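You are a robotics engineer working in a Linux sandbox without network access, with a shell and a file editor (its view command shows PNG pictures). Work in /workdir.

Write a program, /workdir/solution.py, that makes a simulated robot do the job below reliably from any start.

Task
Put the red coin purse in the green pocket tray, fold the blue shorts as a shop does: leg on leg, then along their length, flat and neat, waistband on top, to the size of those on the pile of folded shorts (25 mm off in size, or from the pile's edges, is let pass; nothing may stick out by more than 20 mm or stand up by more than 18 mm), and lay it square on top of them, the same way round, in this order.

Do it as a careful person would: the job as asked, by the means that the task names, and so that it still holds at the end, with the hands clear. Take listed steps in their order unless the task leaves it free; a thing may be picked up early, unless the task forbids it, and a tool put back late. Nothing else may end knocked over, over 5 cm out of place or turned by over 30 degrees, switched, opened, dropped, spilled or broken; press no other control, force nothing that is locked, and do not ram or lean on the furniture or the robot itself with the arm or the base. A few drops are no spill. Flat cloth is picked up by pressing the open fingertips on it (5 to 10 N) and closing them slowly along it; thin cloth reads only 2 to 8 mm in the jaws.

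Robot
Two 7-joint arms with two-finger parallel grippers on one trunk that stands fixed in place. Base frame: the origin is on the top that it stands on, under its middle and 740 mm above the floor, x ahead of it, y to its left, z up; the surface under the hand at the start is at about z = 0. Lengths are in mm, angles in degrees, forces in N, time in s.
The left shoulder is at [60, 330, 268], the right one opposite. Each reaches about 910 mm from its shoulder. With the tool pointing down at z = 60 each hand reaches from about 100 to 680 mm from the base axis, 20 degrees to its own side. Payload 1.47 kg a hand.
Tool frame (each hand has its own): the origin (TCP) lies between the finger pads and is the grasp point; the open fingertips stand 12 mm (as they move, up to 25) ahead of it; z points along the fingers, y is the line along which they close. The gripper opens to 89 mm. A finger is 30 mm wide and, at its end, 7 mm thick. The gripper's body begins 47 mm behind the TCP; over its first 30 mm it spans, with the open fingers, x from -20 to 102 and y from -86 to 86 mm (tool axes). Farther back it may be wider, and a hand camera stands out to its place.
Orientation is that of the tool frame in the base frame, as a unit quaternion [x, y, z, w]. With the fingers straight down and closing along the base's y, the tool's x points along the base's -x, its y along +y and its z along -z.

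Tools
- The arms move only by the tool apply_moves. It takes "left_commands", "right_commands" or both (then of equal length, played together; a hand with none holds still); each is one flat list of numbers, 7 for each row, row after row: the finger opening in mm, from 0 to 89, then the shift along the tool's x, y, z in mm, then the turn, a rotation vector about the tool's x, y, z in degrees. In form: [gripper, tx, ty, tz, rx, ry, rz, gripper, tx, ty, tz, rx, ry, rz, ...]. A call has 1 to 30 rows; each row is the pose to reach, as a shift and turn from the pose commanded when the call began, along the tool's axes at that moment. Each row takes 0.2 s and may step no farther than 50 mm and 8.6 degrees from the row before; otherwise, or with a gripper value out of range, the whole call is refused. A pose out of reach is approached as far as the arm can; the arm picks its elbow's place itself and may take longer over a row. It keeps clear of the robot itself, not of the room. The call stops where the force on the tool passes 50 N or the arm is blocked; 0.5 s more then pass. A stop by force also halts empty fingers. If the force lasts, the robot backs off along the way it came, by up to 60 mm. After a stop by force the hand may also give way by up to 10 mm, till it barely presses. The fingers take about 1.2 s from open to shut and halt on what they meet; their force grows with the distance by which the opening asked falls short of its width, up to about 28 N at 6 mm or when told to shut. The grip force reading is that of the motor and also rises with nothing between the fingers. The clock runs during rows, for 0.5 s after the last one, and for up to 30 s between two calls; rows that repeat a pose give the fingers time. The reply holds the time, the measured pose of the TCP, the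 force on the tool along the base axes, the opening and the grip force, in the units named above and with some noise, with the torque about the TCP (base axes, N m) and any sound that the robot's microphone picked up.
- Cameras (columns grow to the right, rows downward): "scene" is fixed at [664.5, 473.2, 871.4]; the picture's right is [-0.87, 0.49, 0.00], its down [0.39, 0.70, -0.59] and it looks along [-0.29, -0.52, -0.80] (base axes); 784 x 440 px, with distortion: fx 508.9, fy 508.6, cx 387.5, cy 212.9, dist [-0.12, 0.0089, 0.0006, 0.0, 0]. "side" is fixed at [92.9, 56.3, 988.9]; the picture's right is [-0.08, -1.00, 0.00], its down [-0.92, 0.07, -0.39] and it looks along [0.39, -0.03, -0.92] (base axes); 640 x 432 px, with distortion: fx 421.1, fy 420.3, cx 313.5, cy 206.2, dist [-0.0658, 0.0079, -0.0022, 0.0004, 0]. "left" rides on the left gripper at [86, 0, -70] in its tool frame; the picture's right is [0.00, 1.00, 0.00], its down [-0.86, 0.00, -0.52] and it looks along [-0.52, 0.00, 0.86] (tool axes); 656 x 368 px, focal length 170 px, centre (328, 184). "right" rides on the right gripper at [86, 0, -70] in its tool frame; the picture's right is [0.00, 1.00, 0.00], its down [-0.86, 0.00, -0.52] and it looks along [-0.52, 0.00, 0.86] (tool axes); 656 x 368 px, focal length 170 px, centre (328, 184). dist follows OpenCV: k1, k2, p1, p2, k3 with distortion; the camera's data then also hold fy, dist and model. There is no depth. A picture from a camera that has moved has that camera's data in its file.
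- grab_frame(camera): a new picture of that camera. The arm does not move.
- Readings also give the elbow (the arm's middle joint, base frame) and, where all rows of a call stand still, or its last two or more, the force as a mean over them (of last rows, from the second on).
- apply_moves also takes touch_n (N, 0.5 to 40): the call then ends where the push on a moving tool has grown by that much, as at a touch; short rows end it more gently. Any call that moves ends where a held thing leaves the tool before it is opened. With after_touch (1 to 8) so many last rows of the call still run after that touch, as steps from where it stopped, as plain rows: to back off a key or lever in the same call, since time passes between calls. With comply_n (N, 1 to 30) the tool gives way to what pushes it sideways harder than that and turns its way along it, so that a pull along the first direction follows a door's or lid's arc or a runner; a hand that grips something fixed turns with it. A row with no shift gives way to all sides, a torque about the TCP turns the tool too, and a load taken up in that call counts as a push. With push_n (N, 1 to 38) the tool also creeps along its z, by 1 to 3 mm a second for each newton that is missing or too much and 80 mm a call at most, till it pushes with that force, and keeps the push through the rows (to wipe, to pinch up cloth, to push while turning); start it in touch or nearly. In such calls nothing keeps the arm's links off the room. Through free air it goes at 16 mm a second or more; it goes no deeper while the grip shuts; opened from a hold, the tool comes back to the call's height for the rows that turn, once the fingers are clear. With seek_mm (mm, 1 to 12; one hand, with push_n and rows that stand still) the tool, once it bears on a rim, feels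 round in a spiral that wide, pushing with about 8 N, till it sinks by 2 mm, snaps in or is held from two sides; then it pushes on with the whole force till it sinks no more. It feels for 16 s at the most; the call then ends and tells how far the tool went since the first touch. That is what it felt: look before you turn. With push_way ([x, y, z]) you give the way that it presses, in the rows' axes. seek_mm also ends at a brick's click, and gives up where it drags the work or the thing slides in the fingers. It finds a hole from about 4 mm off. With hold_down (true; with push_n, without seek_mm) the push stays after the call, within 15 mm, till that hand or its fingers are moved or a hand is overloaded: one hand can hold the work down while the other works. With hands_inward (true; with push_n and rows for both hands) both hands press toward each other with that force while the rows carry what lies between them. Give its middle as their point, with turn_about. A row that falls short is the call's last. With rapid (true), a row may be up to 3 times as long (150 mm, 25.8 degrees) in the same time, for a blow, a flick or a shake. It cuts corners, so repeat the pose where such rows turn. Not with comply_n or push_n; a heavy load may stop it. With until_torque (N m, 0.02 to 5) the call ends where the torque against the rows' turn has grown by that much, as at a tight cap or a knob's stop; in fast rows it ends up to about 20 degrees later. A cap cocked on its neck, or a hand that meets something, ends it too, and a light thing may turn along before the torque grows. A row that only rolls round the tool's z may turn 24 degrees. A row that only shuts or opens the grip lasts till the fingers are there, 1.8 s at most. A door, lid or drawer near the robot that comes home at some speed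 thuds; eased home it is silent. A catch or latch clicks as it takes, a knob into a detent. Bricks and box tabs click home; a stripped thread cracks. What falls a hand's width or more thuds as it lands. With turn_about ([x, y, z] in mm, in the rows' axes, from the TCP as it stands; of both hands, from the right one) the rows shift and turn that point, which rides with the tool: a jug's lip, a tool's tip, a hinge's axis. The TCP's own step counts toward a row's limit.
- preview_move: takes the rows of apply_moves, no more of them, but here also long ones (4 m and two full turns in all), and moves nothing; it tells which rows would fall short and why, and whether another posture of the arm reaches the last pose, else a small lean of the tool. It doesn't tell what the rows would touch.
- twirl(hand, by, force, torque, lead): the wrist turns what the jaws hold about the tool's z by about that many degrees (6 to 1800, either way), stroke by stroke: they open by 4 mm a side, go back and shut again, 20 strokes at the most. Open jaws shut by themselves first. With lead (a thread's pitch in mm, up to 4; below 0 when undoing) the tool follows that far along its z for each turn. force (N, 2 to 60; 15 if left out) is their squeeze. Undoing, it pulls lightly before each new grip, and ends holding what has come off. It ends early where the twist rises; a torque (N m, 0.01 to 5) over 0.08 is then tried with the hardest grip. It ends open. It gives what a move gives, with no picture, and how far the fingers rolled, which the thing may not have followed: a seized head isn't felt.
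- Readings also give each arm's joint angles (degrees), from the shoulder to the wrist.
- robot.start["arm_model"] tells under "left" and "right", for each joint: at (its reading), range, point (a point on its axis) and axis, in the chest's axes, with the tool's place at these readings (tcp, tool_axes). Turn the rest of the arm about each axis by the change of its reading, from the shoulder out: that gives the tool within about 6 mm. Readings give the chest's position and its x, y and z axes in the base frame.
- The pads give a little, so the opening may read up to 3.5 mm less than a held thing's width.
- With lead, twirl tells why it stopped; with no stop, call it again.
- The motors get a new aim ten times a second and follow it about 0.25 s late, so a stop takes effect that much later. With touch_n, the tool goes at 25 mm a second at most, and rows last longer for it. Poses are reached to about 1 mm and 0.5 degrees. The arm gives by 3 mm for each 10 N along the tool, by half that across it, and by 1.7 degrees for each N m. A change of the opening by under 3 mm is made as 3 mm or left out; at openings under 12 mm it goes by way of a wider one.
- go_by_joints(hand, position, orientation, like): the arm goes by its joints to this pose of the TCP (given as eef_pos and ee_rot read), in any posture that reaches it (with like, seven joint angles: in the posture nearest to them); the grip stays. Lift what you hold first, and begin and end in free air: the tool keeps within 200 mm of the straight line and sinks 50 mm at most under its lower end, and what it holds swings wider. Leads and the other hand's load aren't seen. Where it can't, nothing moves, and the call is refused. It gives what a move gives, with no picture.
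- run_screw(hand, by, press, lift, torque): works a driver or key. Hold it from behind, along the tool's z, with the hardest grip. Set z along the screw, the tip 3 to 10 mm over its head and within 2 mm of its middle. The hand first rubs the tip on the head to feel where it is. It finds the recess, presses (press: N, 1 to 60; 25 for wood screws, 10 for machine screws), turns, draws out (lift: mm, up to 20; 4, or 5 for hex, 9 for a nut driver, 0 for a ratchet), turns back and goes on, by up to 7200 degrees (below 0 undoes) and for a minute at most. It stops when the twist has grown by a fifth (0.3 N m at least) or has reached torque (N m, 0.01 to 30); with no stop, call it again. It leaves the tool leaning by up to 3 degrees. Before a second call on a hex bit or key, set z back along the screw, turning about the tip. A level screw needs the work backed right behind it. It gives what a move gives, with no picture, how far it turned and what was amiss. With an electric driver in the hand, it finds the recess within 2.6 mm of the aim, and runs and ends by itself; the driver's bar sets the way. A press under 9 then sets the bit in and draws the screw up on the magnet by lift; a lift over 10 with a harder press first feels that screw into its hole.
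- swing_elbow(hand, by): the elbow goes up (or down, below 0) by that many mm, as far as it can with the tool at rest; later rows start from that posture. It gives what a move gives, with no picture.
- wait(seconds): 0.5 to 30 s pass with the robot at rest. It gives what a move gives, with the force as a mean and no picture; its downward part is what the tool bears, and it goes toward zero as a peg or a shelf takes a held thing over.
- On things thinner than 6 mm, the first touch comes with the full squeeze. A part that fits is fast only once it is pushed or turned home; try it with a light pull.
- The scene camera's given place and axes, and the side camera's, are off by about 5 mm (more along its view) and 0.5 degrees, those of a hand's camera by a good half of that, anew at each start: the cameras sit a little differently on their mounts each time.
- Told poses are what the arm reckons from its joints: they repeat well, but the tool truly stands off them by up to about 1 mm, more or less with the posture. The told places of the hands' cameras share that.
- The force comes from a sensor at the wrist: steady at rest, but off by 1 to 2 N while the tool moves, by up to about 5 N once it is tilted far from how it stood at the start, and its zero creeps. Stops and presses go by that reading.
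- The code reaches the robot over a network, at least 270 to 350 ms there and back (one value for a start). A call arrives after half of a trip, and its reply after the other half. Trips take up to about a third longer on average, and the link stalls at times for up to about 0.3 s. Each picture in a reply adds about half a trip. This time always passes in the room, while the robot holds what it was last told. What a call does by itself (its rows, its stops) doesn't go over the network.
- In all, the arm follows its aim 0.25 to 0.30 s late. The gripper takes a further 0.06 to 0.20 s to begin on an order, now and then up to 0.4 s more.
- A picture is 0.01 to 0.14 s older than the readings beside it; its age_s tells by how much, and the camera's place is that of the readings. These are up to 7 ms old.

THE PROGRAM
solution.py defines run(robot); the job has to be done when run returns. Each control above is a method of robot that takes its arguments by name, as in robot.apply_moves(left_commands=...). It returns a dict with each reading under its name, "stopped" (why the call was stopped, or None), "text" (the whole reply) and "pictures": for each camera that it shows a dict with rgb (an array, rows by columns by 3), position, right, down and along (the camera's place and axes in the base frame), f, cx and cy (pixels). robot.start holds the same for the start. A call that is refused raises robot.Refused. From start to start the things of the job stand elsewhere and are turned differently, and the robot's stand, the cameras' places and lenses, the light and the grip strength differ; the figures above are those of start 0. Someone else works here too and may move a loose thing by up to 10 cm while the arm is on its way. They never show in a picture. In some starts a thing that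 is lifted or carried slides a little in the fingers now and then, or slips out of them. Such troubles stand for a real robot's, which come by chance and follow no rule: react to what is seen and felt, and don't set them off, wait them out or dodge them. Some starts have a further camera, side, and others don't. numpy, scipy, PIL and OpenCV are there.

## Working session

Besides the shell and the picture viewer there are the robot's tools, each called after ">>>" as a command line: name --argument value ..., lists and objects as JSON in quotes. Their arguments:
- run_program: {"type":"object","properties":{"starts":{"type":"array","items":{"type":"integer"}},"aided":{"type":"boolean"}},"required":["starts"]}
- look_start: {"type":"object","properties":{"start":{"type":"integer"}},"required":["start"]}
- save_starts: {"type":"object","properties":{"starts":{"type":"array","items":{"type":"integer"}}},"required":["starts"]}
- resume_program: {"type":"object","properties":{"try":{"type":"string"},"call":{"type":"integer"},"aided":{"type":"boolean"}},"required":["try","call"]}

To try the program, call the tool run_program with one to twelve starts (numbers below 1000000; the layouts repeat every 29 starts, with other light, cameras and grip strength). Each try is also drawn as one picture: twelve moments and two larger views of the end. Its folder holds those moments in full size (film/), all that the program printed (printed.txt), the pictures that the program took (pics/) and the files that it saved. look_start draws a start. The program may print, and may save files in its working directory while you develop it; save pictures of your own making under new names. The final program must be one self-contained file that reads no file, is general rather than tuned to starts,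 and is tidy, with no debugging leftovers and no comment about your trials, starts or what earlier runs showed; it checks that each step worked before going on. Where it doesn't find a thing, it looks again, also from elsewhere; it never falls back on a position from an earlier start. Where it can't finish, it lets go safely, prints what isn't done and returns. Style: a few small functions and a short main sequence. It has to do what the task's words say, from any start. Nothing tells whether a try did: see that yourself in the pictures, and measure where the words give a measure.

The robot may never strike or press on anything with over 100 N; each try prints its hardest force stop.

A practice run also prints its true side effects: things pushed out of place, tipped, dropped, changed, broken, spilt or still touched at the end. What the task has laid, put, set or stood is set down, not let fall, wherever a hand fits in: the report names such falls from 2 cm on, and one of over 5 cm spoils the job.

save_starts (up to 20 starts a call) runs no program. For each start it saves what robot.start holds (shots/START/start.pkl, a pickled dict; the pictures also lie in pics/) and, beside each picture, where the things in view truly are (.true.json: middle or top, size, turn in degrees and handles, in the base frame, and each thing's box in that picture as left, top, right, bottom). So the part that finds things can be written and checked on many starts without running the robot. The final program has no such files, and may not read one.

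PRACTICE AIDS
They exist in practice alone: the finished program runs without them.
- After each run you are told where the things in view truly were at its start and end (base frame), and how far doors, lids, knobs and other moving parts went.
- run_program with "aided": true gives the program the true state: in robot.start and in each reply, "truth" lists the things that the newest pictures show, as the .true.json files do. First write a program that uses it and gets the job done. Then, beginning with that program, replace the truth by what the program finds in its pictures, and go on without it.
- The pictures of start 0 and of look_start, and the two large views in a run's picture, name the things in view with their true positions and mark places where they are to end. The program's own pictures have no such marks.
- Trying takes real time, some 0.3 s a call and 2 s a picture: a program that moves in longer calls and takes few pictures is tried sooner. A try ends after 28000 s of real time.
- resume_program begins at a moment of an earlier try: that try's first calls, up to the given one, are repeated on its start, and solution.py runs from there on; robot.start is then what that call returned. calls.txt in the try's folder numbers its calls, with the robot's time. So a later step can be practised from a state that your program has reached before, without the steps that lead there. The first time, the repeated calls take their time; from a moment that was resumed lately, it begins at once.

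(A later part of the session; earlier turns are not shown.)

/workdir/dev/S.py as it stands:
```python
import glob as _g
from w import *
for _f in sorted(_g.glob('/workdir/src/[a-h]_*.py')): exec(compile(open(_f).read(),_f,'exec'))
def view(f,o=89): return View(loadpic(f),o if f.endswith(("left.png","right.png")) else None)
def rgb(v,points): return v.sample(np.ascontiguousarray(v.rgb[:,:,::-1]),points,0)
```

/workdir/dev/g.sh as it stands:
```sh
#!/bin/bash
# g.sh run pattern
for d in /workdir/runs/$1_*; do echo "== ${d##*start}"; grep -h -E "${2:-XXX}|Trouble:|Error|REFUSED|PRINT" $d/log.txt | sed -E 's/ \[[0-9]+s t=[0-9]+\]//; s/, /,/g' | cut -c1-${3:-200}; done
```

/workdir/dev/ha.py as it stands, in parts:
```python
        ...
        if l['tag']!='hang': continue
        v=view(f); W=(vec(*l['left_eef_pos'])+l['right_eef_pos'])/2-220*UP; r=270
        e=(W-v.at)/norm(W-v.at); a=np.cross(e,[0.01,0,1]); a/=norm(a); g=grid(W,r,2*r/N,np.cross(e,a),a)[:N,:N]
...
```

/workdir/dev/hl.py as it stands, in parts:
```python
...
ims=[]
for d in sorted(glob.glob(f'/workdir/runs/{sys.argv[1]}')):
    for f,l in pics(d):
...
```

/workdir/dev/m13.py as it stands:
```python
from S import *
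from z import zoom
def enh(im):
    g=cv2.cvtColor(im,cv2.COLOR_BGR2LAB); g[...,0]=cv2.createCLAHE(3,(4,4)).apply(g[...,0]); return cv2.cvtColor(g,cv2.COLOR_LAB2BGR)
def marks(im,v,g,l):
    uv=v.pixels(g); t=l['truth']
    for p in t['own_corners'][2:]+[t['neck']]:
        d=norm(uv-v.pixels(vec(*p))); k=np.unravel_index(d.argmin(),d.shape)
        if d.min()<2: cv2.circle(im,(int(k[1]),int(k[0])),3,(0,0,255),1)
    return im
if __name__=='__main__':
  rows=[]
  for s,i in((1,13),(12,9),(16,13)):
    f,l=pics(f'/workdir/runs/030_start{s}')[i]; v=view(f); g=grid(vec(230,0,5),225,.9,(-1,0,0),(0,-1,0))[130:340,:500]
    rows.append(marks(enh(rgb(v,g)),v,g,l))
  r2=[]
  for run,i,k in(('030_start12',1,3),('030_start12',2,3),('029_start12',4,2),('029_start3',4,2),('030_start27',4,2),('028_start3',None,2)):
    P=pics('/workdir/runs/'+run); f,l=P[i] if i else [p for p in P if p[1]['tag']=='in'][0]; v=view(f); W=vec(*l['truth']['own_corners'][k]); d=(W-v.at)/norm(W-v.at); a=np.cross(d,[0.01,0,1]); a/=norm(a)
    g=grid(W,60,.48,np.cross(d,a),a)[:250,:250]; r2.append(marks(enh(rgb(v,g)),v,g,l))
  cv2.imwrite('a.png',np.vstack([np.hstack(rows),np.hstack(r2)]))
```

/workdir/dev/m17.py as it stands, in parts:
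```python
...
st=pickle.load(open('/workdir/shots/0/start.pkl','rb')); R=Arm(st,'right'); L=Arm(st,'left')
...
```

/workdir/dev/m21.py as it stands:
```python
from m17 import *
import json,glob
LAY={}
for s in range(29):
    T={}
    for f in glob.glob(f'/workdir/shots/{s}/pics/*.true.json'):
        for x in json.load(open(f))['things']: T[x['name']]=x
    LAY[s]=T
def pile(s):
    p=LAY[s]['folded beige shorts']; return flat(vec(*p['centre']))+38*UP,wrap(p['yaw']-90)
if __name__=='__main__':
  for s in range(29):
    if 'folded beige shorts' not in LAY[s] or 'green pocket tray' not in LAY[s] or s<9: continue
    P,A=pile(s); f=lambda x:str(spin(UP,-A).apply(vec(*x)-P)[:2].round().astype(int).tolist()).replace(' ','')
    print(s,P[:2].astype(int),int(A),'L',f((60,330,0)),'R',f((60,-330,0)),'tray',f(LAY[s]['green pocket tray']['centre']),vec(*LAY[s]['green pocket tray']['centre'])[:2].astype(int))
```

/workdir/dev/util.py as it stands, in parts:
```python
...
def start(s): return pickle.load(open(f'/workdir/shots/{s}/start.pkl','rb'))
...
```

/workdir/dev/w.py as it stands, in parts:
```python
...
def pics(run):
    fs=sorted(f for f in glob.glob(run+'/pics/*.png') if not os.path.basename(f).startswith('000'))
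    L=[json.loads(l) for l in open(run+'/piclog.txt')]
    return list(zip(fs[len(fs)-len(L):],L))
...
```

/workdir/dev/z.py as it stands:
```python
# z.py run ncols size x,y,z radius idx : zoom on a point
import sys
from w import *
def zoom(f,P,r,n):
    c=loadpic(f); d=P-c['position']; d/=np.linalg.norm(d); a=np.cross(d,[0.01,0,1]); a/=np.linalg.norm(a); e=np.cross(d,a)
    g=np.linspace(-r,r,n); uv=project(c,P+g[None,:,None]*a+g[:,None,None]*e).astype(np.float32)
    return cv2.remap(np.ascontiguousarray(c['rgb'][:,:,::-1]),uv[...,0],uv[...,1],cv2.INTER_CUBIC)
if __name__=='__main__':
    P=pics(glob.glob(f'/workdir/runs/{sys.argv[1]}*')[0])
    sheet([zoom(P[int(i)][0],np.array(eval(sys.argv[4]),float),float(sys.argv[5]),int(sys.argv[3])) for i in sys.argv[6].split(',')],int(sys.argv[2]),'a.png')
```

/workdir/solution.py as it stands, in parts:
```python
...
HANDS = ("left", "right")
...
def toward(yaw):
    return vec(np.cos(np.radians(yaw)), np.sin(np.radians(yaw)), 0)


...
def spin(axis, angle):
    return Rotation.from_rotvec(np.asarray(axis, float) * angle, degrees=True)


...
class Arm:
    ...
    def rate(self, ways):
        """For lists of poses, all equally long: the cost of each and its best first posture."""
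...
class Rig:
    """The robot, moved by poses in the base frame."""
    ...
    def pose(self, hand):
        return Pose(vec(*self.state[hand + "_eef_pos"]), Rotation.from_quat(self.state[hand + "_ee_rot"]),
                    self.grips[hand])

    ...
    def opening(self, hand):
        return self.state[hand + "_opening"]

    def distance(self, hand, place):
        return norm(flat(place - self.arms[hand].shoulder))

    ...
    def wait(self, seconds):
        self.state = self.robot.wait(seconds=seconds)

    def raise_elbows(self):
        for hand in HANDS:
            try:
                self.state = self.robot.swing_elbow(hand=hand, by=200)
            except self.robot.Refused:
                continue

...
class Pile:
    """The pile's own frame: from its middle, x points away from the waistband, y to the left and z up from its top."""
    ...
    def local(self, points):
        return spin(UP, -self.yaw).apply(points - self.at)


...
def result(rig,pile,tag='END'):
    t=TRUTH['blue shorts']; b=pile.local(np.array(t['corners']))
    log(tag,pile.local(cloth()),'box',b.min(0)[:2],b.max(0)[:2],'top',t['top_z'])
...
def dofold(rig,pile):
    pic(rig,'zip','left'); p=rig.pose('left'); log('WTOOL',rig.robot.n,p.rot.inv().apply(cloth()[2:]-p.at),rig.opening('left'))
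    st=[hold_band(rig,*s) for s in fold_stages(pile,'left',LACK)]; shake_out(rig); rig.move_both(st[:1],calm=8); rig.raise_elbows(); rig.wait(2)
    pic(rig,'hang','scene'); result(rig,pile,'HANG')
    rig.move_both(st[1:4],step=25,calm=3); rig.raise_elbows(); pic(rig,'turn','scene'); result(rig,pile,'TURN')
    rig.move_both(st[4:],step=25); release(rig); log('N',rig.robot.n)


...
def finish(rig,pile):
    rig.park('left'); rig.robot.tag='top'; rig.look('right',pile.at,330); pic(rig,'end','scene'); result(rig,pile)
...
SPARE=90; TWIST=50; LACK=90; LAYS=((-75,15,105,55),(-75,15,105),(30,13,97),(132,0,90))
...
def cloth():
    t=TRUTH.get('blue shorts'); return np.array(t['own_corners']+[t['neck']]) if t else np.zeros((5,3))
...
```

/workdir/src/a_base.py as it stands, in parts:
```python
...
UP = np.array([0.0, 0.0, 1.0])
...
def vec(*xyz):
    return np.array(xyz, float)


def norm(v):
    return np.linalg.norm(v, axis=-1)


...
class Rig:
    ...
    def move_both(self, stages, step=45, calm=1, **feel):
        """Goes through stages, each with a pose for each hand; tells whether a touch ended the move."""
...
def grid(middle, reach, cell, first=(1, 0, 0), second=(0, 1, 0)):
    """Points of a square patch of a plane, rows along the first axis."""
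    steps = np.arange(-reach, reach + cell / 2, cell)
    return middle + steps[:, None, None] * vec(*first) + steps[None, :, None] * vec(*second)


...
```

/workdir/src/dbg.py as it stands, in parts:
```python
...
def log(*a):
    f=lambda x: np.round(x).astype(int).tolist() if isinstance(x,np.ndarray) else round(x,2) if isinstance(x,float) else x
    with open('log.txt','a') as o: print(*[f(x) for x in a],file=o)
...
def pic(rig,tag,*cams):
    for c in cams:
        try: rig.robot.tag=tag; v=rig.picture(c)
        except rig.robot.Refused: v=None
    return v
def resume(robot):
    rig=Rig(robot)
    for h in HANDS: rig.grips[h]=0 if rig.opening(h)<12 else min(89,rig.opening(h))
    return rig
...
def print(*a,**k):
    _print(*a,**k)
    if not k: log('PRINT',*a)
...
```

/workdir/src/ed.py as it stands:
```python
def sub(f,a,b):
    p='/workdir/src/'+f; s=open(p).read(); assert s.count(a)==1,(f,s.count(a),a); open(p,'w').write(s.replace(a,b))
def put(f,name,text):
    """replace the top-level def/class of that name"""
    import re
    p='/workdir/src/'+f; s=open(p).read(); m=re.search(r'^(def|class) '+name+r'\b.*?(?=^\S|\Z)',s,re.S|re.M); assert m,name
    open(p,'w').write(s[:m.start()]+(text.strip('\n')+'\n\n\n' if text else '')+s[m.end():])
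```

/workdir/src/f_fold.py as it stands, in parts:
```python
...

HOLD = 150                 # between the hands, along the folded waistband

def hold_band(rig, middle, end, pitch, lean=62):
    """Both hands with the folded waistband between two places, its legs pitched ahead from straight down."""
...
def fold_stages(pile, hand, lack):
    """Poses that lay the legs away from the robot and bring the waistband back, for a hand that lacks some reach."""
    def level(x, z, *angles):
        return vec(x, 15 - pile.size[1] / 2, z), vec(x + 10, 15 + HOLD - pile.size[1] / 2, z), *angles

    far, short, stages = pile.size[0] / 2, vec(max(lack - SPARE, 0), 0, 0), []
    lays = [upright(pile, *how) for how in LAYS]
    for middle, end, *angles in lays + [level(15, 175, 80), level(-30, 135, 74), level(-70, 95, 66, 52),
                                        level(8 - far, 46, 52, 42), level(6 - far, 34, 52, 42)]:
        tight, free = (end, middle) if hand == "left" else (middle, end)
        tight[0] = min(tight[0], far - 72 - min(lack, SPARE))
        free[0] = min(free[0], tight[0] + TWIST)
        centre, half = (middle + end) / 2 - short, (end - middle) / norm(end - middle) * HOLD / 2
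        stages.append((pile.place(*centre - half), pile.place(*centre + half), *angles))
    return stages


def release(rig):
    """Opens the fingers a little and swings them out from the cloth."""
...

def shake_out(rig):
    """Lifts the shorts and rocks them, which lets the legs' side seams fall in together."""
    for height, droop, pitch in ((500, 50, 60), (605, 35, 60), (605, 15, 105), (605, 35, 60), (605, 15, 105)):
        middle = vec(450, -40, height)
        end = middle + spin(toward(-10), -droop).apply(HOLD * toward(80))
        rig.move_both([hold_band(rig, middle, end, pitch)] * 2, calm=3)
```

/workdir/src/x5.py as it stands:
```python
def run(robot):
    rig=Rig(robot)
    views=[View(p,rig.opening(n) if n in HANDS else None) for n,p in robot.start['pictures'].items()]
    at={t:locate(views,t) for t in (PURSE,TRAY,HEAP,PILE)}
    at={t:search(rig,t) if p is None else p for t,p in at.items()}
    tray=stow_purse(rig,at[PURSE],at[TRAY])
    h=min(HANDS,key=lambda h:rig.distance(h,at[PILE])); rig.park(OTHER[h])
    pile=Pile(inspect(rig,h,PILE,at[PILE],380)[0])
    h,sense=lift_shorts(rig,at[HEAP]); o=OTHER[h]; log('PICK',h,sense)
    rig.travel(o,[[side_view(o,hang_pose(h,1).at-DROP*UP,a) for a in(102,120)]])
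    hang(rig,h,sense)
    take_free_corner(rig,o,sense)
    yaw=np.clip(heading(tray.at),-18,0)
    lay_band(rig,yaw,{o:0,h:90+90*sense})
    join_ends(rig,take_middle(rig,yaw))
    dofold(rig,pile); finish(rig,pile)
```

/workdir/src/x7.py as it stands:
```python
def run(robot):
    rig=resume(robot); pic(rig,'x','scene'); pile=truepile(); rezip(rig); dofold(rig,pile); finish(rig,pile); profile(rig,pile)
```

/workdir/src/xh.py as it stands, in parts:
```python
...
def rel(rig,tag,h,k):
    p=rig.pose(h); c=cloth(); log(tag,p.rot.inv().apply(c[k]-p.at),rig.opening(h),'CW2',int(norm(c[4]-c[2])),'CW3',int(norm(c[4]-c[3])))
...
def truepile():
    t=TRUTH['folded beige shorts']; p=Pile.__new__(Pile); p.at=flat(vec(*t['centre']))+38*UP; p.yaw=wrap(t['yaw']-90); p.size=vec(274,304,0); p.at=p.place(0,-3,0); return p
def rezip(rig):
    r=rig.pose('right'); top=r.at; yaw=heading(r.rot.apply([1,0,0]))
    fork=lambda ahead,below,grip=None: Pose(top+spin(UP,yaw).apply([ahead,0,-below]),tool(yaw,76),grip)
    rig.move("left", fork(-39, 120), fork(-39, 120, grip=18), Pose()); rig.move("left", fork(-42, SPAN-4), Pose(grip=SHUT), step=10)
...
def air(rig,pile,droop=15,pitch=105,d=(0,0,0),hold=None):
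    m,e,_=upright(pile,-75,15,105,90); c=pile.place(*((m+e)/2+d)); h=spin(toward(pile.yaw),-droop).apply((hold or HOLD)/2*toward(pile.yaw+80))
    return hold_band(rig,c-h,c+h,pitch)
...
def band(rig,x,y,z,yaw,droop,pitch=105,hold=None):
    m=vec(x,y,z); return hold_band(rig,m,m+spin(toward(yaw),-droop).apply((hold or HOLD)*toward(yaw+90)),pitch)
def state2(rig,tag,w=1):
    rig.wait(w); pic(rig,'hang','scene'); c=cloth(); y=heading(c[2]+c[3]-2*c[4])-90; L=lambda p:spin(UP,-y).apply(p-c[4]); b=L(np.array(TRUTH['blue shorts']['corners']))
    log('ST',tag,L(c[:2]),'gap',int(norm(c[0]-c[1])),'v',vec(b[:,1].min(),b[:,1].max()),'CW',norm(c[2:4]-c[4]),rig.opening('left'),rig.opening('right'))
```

>>> resume_program --try "081_start12" --call 66 --aided true

```text
start 12: the program ran to its end; ended at 205 s after 28 calls; force stops 0; side effects: none; picture: runs/099_start12/film.png
truly, at the start (base frame, mm): red coin purse middle [381.0, -217.0, 10.0], turned 143.0 degrees; din dish top [463.0, -66.0, 4.0], turned 125.0 degrees; blue shorts middle [375.0, -540.0, 34.0], its own corners (two of the hem, then the upper outer ends) [[389.0, -584.0, 1.0], [496.0, -511.0, 1.0], [442.0, -422.0, 5.0], [302.0, -475.0, 2.0]], the middle of its top edge [429.0, -484.0, 1.0], 18% lying open; green pocket tray middle [463.0, -66.0, 11.0], turned 125.0 degrees; folded beige shorts middle [666.0, -202.0, 30.0], turned 48.0 degrees; folded grey shorts middle [688.0, -206.0, 14.0], turned 46.0 degrees; linen board middle [670.0, -201.0, 3.0], turned 47.0 degrees
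truly, at the end (base frame, mm): red coin purse middle [463.0, -63.0, 14.0], turned -146.0 degrees; din dish top [463.0, -65.0, 4.0], turned 125.0 degrees; blue shorts middle [678.0, -198.0, 54.0], its own corners (two of the hem, then the upper outer ends) [[768.0, -43.0, 16.0], [777.0, -84.0, 16.0], [583.0, -95.0, 54.0], [594.0, -92.0, 41.0]], the middle of its top edge [466.0, -231.0, 48.0], 29% lying open; folded beige shorts middle [666.0, -202.0, 30.0], turned 48.0 degrees; folded grey shorts middle [688.0, -206.0, 14.0], turned 46.0 degrees; linen board middle [670.0, -201.0, 3.0], turned 47.0 degrees; green pocket tray middle [463.0, -65.0, 11.0], turned 125.0 degrees
```

```bash
cd /workdir/src; ./v 'SPARE=90; TWIST=50; LACK=90; LAYS=((-75,15,105,55),(-75,15,105),(30,13,97),(132,0,90))' x7.py
```

```text
(no output)
```

>>> resume_program --try "081_start12" --call 66 --aided true

```text
start 12: the program ran to its end; ended at 205 s after 28 calls; force stops 0; side effects: none; picture: runs/100_start12/film.png
truly, at the start (base frame, mm): red coin purse middle [381.0, -217.0, 10.0], turned 143.0 degrees; din dish top [463.0, -66.0, 4.0], turned 125.0 degrees; blue shorts middle [375.0, -540.0, 34.0], its own corners (two of the hem, then the upper outer ends) [[389.0, -584.0, 1.0], [496.0, -511.0, 1.0], [442.0, -422.0, 5.0], [302.0, -475.0, 2.0]], the middle of its top edge [429.0, -484.0, 1.0], 18% lying open; green pocket tray middle [463.0, -66.0, 11.0], turned 125.0 degrees; folded beige shorts middle [666.0, -202.0, 30.0], turned 48.0 degrees; folded grey shorts middle [688.0, -206.0, 14.0], turned 46.0 degrees; linen board middle [670.0, -201.0, 3.0], turned 47.0 degrees
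truly, at the end (base frame, mm): red coin purse middle [463.0, -63.0, 14.0], turned -146.0 degrees; din dish top [463.0, -65.0, 4.0], turned 125.0 degrees; blue shorts middle [663.0, -185.0, 59.0], its own corners (two of the hem, then the upper outer ends) [[729.0, -49.0, 10.0], [777.0, -85.0, 18.0], [572.0, -93.0, 53.0], [587.0, -89.0, 40.0]], the middle of its top edge [464.0, -233.0, 47.0], 28% lying open; folded beige shorts middle [666.0, -202.0, 30.0], turned 48.0 degrees; folded grey shorts middle [688.0, -206.0, 14.0], turned 46.0 degrees; linen board middle [670.0, -201.0, 3.0], turned 47.0 degrees; green pocket tray middle [463.0, -65.0, 11.0], turned 125.0 degrees
```

```bash
cd /workdir/dev; ./g.sh '099' "^(WTOOL|HANG|TURN|END)" 170;./g.sh '100' "^(WTOOL|HANG|TURN|END)" 170; sed -i "s#sorted(glob.glob(f'/workdir/runs/{sys.argv\[1\]}'))#[d for p in sys.argv[1].split() for d in sorted(glob.glob('/workdir/runs/'+p))]#" fo.py; python3 fo.py '099_* 100_*' 260
```

```text
== 12
WTOOL 4 [[-22,-2,-5],[-27,5,-4],[163,-3,-35]] 6.8
HANG [[-139,154,103],[-10,169,53],[-111,150,472],[-110,155,463],[-136,-3,525]] box [-132,-14] [4,214] top 563.0
TURN [[-32,185,-22],[4,164,-22],[59,40,254],[60,49,247],[56,-142,262]] box [-71,-143] [150,192] top 300.0
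END [[-31,189,-22],[4,165,-22],[-133,27,16],[-127,37,3],[-129,-152,10]] box [-129,-152] [141,189] top 97.0
== 12
WTOOL 4 [[-22,-2,-5],[-27,5,-4],[163,-3,-35]] 6.8
HANG [[-139,154,103],[-10,171,54],[-111,150,473],[-110,155,464],[-137,-3,526]] box [-132,-14] [5,214] top 564.0
TURN [[-49,159,-28],[5,163,-20],[-22,38,255],[-23,47,248],[28,-139,262]] box [-68,-130] [133,177] top 300.0
END [[-56,159,-28],[4,164,-20],[-143,21,15],[-134,34,2],[-129,-155,9]] box [-129,-155] [130,171] top 122.0
```

View /workdir/dev/a.png

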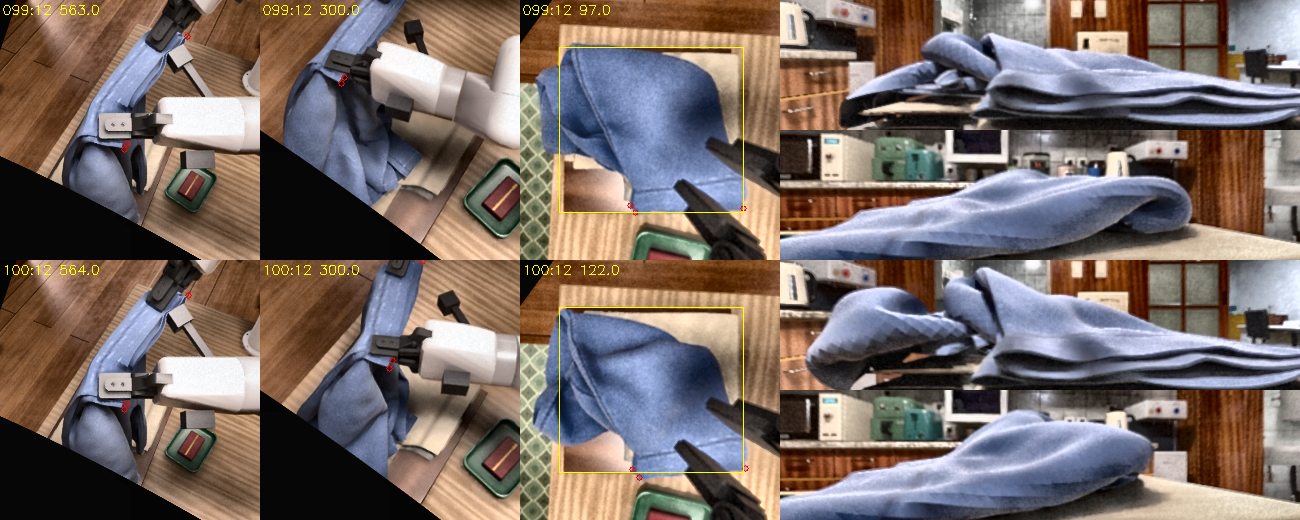

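```bash
cd /workdir/src; cat > x11.py <<'E'
def run(robot):
    rig=resume(robot); pic(rig,'x','scene'); pile=truepile(); rezip(rig); pic(rig,'zip','left'); rel(rig,'ST','left',2)
    B=lambda *a,**k:band(rig,450,-40,605,-10,*a,**k)
    rig.move_both([band(rig,450,-40,500,-10,50,60)]*2,calm=3)
    for c in CURES:
        try: rig.move_both([air(rig,pile,*c[1:],d=(0,0,-10)) if c[0]=='a' else B(*c)]*2,calm=3); state2(rig,str(c),.5)
        except Trouble as t: log('ST fail',c,str(t)[:60])
E
./v 'CURES=[(35,60),(15,105),(35,60),(15,105),("a",15,105),("a",35,60),("a",15,60),("a",15,80),("a",15,105),(15,105),(35,60),(30,30),(15,30),(15,60),(15,80),(15,105),("a",15,105)]' x11.py
```

```text
(no output)
```

>>> resume_program --try "081_start12" --call 66 --aided true

```text
start 12: the program ran to its end; ended at 226 s after 56 calls; force stops 0; side effects: din shorts is still touched; picture: runs/101_start12/film.png
truly, at the start (base frame, mm): red coin purse middle [381.0, -217.0, 10.0], turned 143.0 degrees; din dish top [463.0, -66.0, 4.0], turned 125.0 degrees; blue shorts middle [375.0, -540.0, 34.0], its own corners (two of the hem, then the upper outer ends) [[389.0, -584.0, 1.0], [496.0, -511.0, 1.0], [442.0, -422.0, 5.0], [302.0, -475.0, 2.0]], the middle of its top edge [429.0, -484.0, 1.0], 18% lying open; green pocket tray middle [463.0, -66.0, 11.0], turned 125.0 degrees; folded beige shorts middle [666.0, -202.0, 30.0], turned 48.0 degrees; folded grey shorts middle [688.0, -206.0, 14.0], turned 46.0 degrees; linen board middle [670.0, -201.0, 3.0], turned 47.0 degrees
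truly, at the end (base frame, mm): red coin purse middle [463.0, -63.0, 14.0], turned -146.0 degrees; din dish top [463.0, -65.0, 4.0], turned 125.0 degrees; blue shorts middle [687.0, -78.0, 383.0], its own corners (two of the hem, then the upper outer ends) [[671.0, -4.0, 165.0], [794.0, -58.0, 124.0], [686.0, -9.0, 537.0], [692.0, -6.0, 529.0]], the middle of its top edge [561.0, -116.0, 584.0], 10% lying open
```

```bash
cd /workdir/dev; ./g.sh '101' "^(ST|CRASH)" 170
```

```text
== 12
ST [-22,-2,-5] 6.8 CW2 187 CW3 192
ST (35,60) [[-30,137,-483],[103,17,-520]] gap 182 v [-71,182] CW [178,185] 6.8 7.5
ST (15,105) [[-32,174,-412],[102,202,-462]] gap 145 v [4,234] CW [179,188] 6.8 8.1
ST (35,60) [[-18,99,-485],[98,13,-522]] gap 148 v [-81,172] CW [177,184] 6.8 7.5
ST (15,105) [[-33,183,-413],[96,208,-461]] gap 139 v [0,238] CW [179,187] 6.8 8.1
ST ('a',15,105) [[-23,160,-419],[103,199,-467]] gap 140 v [0,221] CW [166,174] 6.8 6.0
ST ('a',35,60) [[-15,99,-486],[96,26,-526]] gap 139 v [-59,170] CW [168,177] 6.4 6.0
ST ('a',15,60) [[-32,163,-451],[90,138,-507]] gap 136 v [-9,224] CW [171,181] 6.4 6.0
ST ('a',15,80) [[-16,156,-441],[102,149,-491]] gap 128 v [0,220] CW [175,184] 6.4 6.0
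ST ('a',15,105) [[-20,165,-426],[100,197,-470]] gap 131 v [0,226] CW [178,187] 6.4 6.0
ST (15,105) [[-26,170,-420],[102,214,-461]] gap 141 v [0,228] CW [186,194] 6.4 5.6
ST (35,60) [[-15,82,-488],[98,28,-524]] gap 129 v [-69,151] CW [183,191] 6.4 5.6
ST (30,30) [[-41,104,-490],[66,42,-537]] gap 132 v [-61,166] CW [179,187] 6.4 5.6
ST (15,30) [[-54,159,-455],[67,150,-514]] gap 135 v [-18,213] CW [180,188] 6.4 5.6
ST (15,60) [[-36,142,-445],[85,160,-498]] gap 133 v [-4,205] CW [180,189] 6.4 5.6
ST (15,80) [[-29,140,-434],[92,169,-483]] gap 134 v [5,204] CW [178,187] 6.4 5.6
ST (15,105) [[-30,164,-416],[105,213,-456]] gap 149 v [5,221] CW [177,185] 6.4 5.6
ST ('a',15,105) [[-18,155,-419],[99,215,-461]] gap 137 v [0,224] CW [171,180] 6.4 5.6
```

```bash
cd /workdir/dev; cat > ha2.py <<'E'
import sys
from m13 import *
N=int(sys.argv[2]); C=int(sys.argv[3]); ims=[]
for spec in sys.argv[1].split():
    r,idx=spec.split(':'); d=glob.glob(f'/workdir/runs/{r}*')[0]; P=[(f,l) for f,l in pics(d) if l['tag']=='hang']
    for i in idx.split(','):
        f,l=P[int(i)]; v=view(f); W=vec(*l['left_eef_pos'])-150*UP; r_=200
        e=(W-v.at)/norm(W-v.at); a=np.cross(e,[0.01,0,1]); a/=norm(a); g=grid(W,r_,2*r_/N,np.cross(e,a),a)[:N,:N]
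        im=marks(enh(rgb(v,g)),v,g,l); ims.append(cv2.putText(im[:,N//6:-N//6].copy(),r+':'+i,(2,14),0,.45,(0,255,255),1))
ims+=[ims[0]*0]*(-len(ims)%C)
cv2.imwrite('a.png',np.vstack([np.hstack(ims[i:i+C]) for i in range(0,len(ims),C)]))
E
python3 ha2.py '101:0,1,5 098:0,1' 420 5; python3 - <<'E'
import sys; sys.path.insert(0,'/workdir/dev')
from m13 import *
ims=[]
for r in('101','097','089'):
    d=glob.glob(f'/workdir/runs/{r}*')[0]
    for f,l in pics(d):
        if l['tag']=='zip': ims.append(cv2.resize(enh(np.ascontiguousarray(view(f).rgb[:,:,::-1])),(466,261))); print(r,l['truth']['own_corners'])
a=cv2.imread('/workdir/dev/a.png'); b=np.hstack(ims); cv2.imwrite('/workdir/dev/a.png',np.vstack([a[:,:b.shape[1]],b]))
E
```

```text
101 [[489.0, -204.0, 42.0], [639.0, 61.0, 4.0], [479.0, 9.0, 144.0], [479.0, 2.0, 139.0]]
097 [[489.0, -204.0, 42.0], [638.0, 60.0, 4.0], [481.0, 10.0, 145.0], [482.0, 5.0, 140.0]]
089 [[490.0, -204.0, 43.0], [638.0, 60.0, 4.0], [480.0, 9.0, 146.0], [480.0, 5.0, 141.0]]
```

View /workdir/dev/a.png

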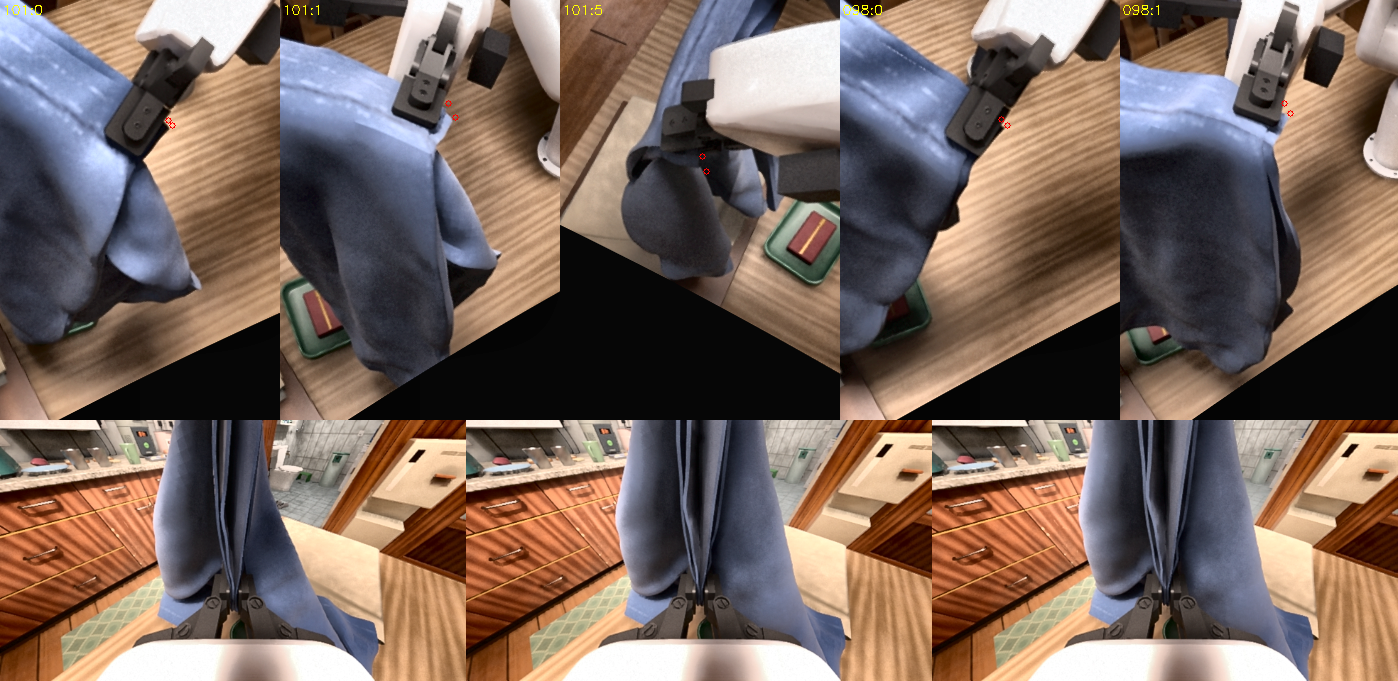

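```bash
cd /workdir/src; python3 - <<'E'
from ed import *
sub('f_fold.py','HOLD = 150 ','SPARE = 70                 # how much of the hands\' reach the stiffness of the cloth makes up for\nHOLD = 150 ')
sub('f_fold.py','for how in LAYS]','for how in ((-75, 15, 105, 55), (-75, 15, 105), (30, 13, 97), (far - 5, 0, 90))]')
sub('f_fold.py','TWIST','50')
put('f_fold.py','shake_out','''
def lift_band(rig):
    """Lifts the shorts clear of the table and rocks them, which lets the side seams fall in together."""
    for height, droop, pitch in ((500, 50, 60), (605, 35, 60), (605, 15, 105), (605, 35, 60), (605, 15, 105)):
        middle = vec(450, -40, height)
        end = middle + spin(toward(-10), -droop).apply(HOLD * toward(80))
        rig.move_both([hold_band(rig, middle, end, pitch)] * 2, calm=3)


def plan_fold(rig, pile):
    """The stages of the fold as far out as both arms reach, and by how much it then falls short of the pile."""
    hand, lacks = max(HANDS, key=lambda h: rig.distance(h, pile.at)), np.arange(0, 350, 10)
    turns = [[hold_band(rig, *fold_stages(pile, hand, lack - 10)[3])[hand]] for lack in lacks]
    lack = lacks[(rig.arms[hand].rate(turns)[0] < 70).argmax()]
    return [hold_band(rig, *stage) for stage in fold_stages(pile, hand, lack)], max(lack - SPARE, 0)


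def lay_on_pile(rig, pile):
    """Folds the shorts along their length as it lays them down."""
    pic(rig,'zip','left'); p=rig.pose('left'); log('WTOOL',rig.robot.n,p.rot.inv().apply(cloth()[2:]-p.at),rig.opening('left'))
    stages, short = plan_fold(rig, pile)
    lift_band(rig)
    rig.move_both(stages[:1], calm=8)
    rig.raise_elbows()
    rig.wait(2); pic(rig,'hl','left'); pic(rig,'hang','scene'); result(rig,pile,'HANG')
    rig.move_both(stages[1:4], step=25, calm=3)
    rig.raise_elbows(); pic(rig,'turn','scene'); result(rig,pile,'TURN')
    rig.move_both(stages[4:], step=25)
    release(rig); log('N',rig.robot.n,short)
''')
sub('f_fold.py','''        tight[0] = min(tight[0], far - 72 - min(lack, SPARE))''','''        tight[0] = min(tight[0], far - 82 - min(lack, SPARE))''')
sub('x5.py','dofold(rig,pile); finish(rig,pile)','lay_on_pile(rig,pile); finish(rig,pile)')
sub('x7.py','dofold(','lay_on_pile(')
E
./mk x5.py; cd ../dev; sed -n 1,12p m21.py; cat > m30.py <<'E'
import sys,pickle,time; sys.path.insert(0,'/workdir')
from m21 import LAY,pile
import solution as S, numpy as np
class R: start=dict(pickle.load(open('/workdir/shots/0/start.pkl','rb')))
rig=S.Rig(R)
for s in range(29):
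    P,A={9:(S.vec(551,-325,38),-46)}.get(s) or pile(s); p=S.Pile.__new__(S.Pile); p.at=P; p.yaw=A; p.size=S.vec(274,304,0)
    t=time.time(); st,short=S.plan_fold(rig,p)
    print(s,P[:2].astype(int),int(A),[int(rig.distance(h,P)) for h in S.HANDS],'turn',[int(p.local(st[3][h].at)[0]) for h in S.HANDS],int(rig.distance('left',st[3]['left'].at)),short,end=' | ' if s%2==0 else '\n')
print(time.time()-t)
E
python3 m30.py
```

```text
from m17 import *
import json,glob
LAY={}
for s in range(29):
    T={}
    for f in glob.glob(f'/workdir/shots/{s}/pics/*.true.json'):
        for x in json.load(open(f))['things']: T[x['name']]=x
    LAY[s]=T
def pile(s):
    p=LAY[s]['folded beige shorts']; return flat(vec(*p['centre']))+38*UP,wrap(p['yaw']-90)
if __name__=='__main__':
  for s in range(29):
0 [619 225] 1 [568, 787] turn [76, 93] 642 0 | 1 [517 -83] -46 [615, 519] turn [66, 104] 683 0
2 [ 599 -144] -40 [717, 570] turn [66, 104] 784 0 | 3 [ 655 -358] -47 [909, 595] turn [-12, 63] 896 10
4 [ 664 -282] -41 [859, 605] turn [36, 104] 895 0 | 5 [619 233] 0 [567, 793] turn [76, 93] 641 0
6 [ 582 -308] -43 [824, 522] turn [66, 104] 888 0 | 7 [ 586 -278] -45 [803, 528] turn [66, 104] 869 0
8 [ 635 -178] -45 [767, 594] turn [66, 104] 834 0 | 9 [ 551 -325] -46 [818, 491] turn [66, 104] 883 0
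10 [ 632 -239] -43 [806, 579] turn [66, 104] 873 0 | 11 [ 580 -292] -41 [810, 521] turn [66, 104] 874 0
12 [ 666 -202] -42 [806, 619] turn [66, 104] 873 0 | 13 [ 655 -219] -44 [809, 605] turn [66, 104] 876 0
14 [617 209] 1 [569, 775] turn [76, 93] 642 0 | 15 [ 562 -313] -45 [815, 502] turn [66, 104] 880 0
16 [422 592] 49 [446, 990] turn [-104, -128] 343 150 | 17 [ 519 -139] -42 [656, 497] turn [66, 104] 722 0
18 [625 218] 2 [575, 787] turn [76, 93] 648 0 | 19 [ 571 -310] -44 [818, 511] turn [66, 104] 883 0
20 [ 596 -276] -47 [808, 538] turn [66, 104] 875 0 | 21 [ 653 -359] -41 [908, 593] turn [-22, 53] 884 20Traceback (most recent call last):
  File "/workdir/dev/m30.py", line 7, in <module>
    P,A={9:(S.vec(551,-325,38),-46)}.get(s) or pile(s); p=S.Pile.__new__(S.Pile); p.at=P; p.yaw=A; p.size=S.vec(274,304,0)
                                               ~~~~^^^
  File "/workdir/dev/m21.py", line 10, in pile
    p=LAY[s]['folded beige shorts']; return flat(vec(*p['centre']))+38*UP,wrap(p['yaw']-90)
      ~~~~~~^^^^^^^^^^^^^^^^^^^^^^^
KeyError: 'folded beige shorts'
```

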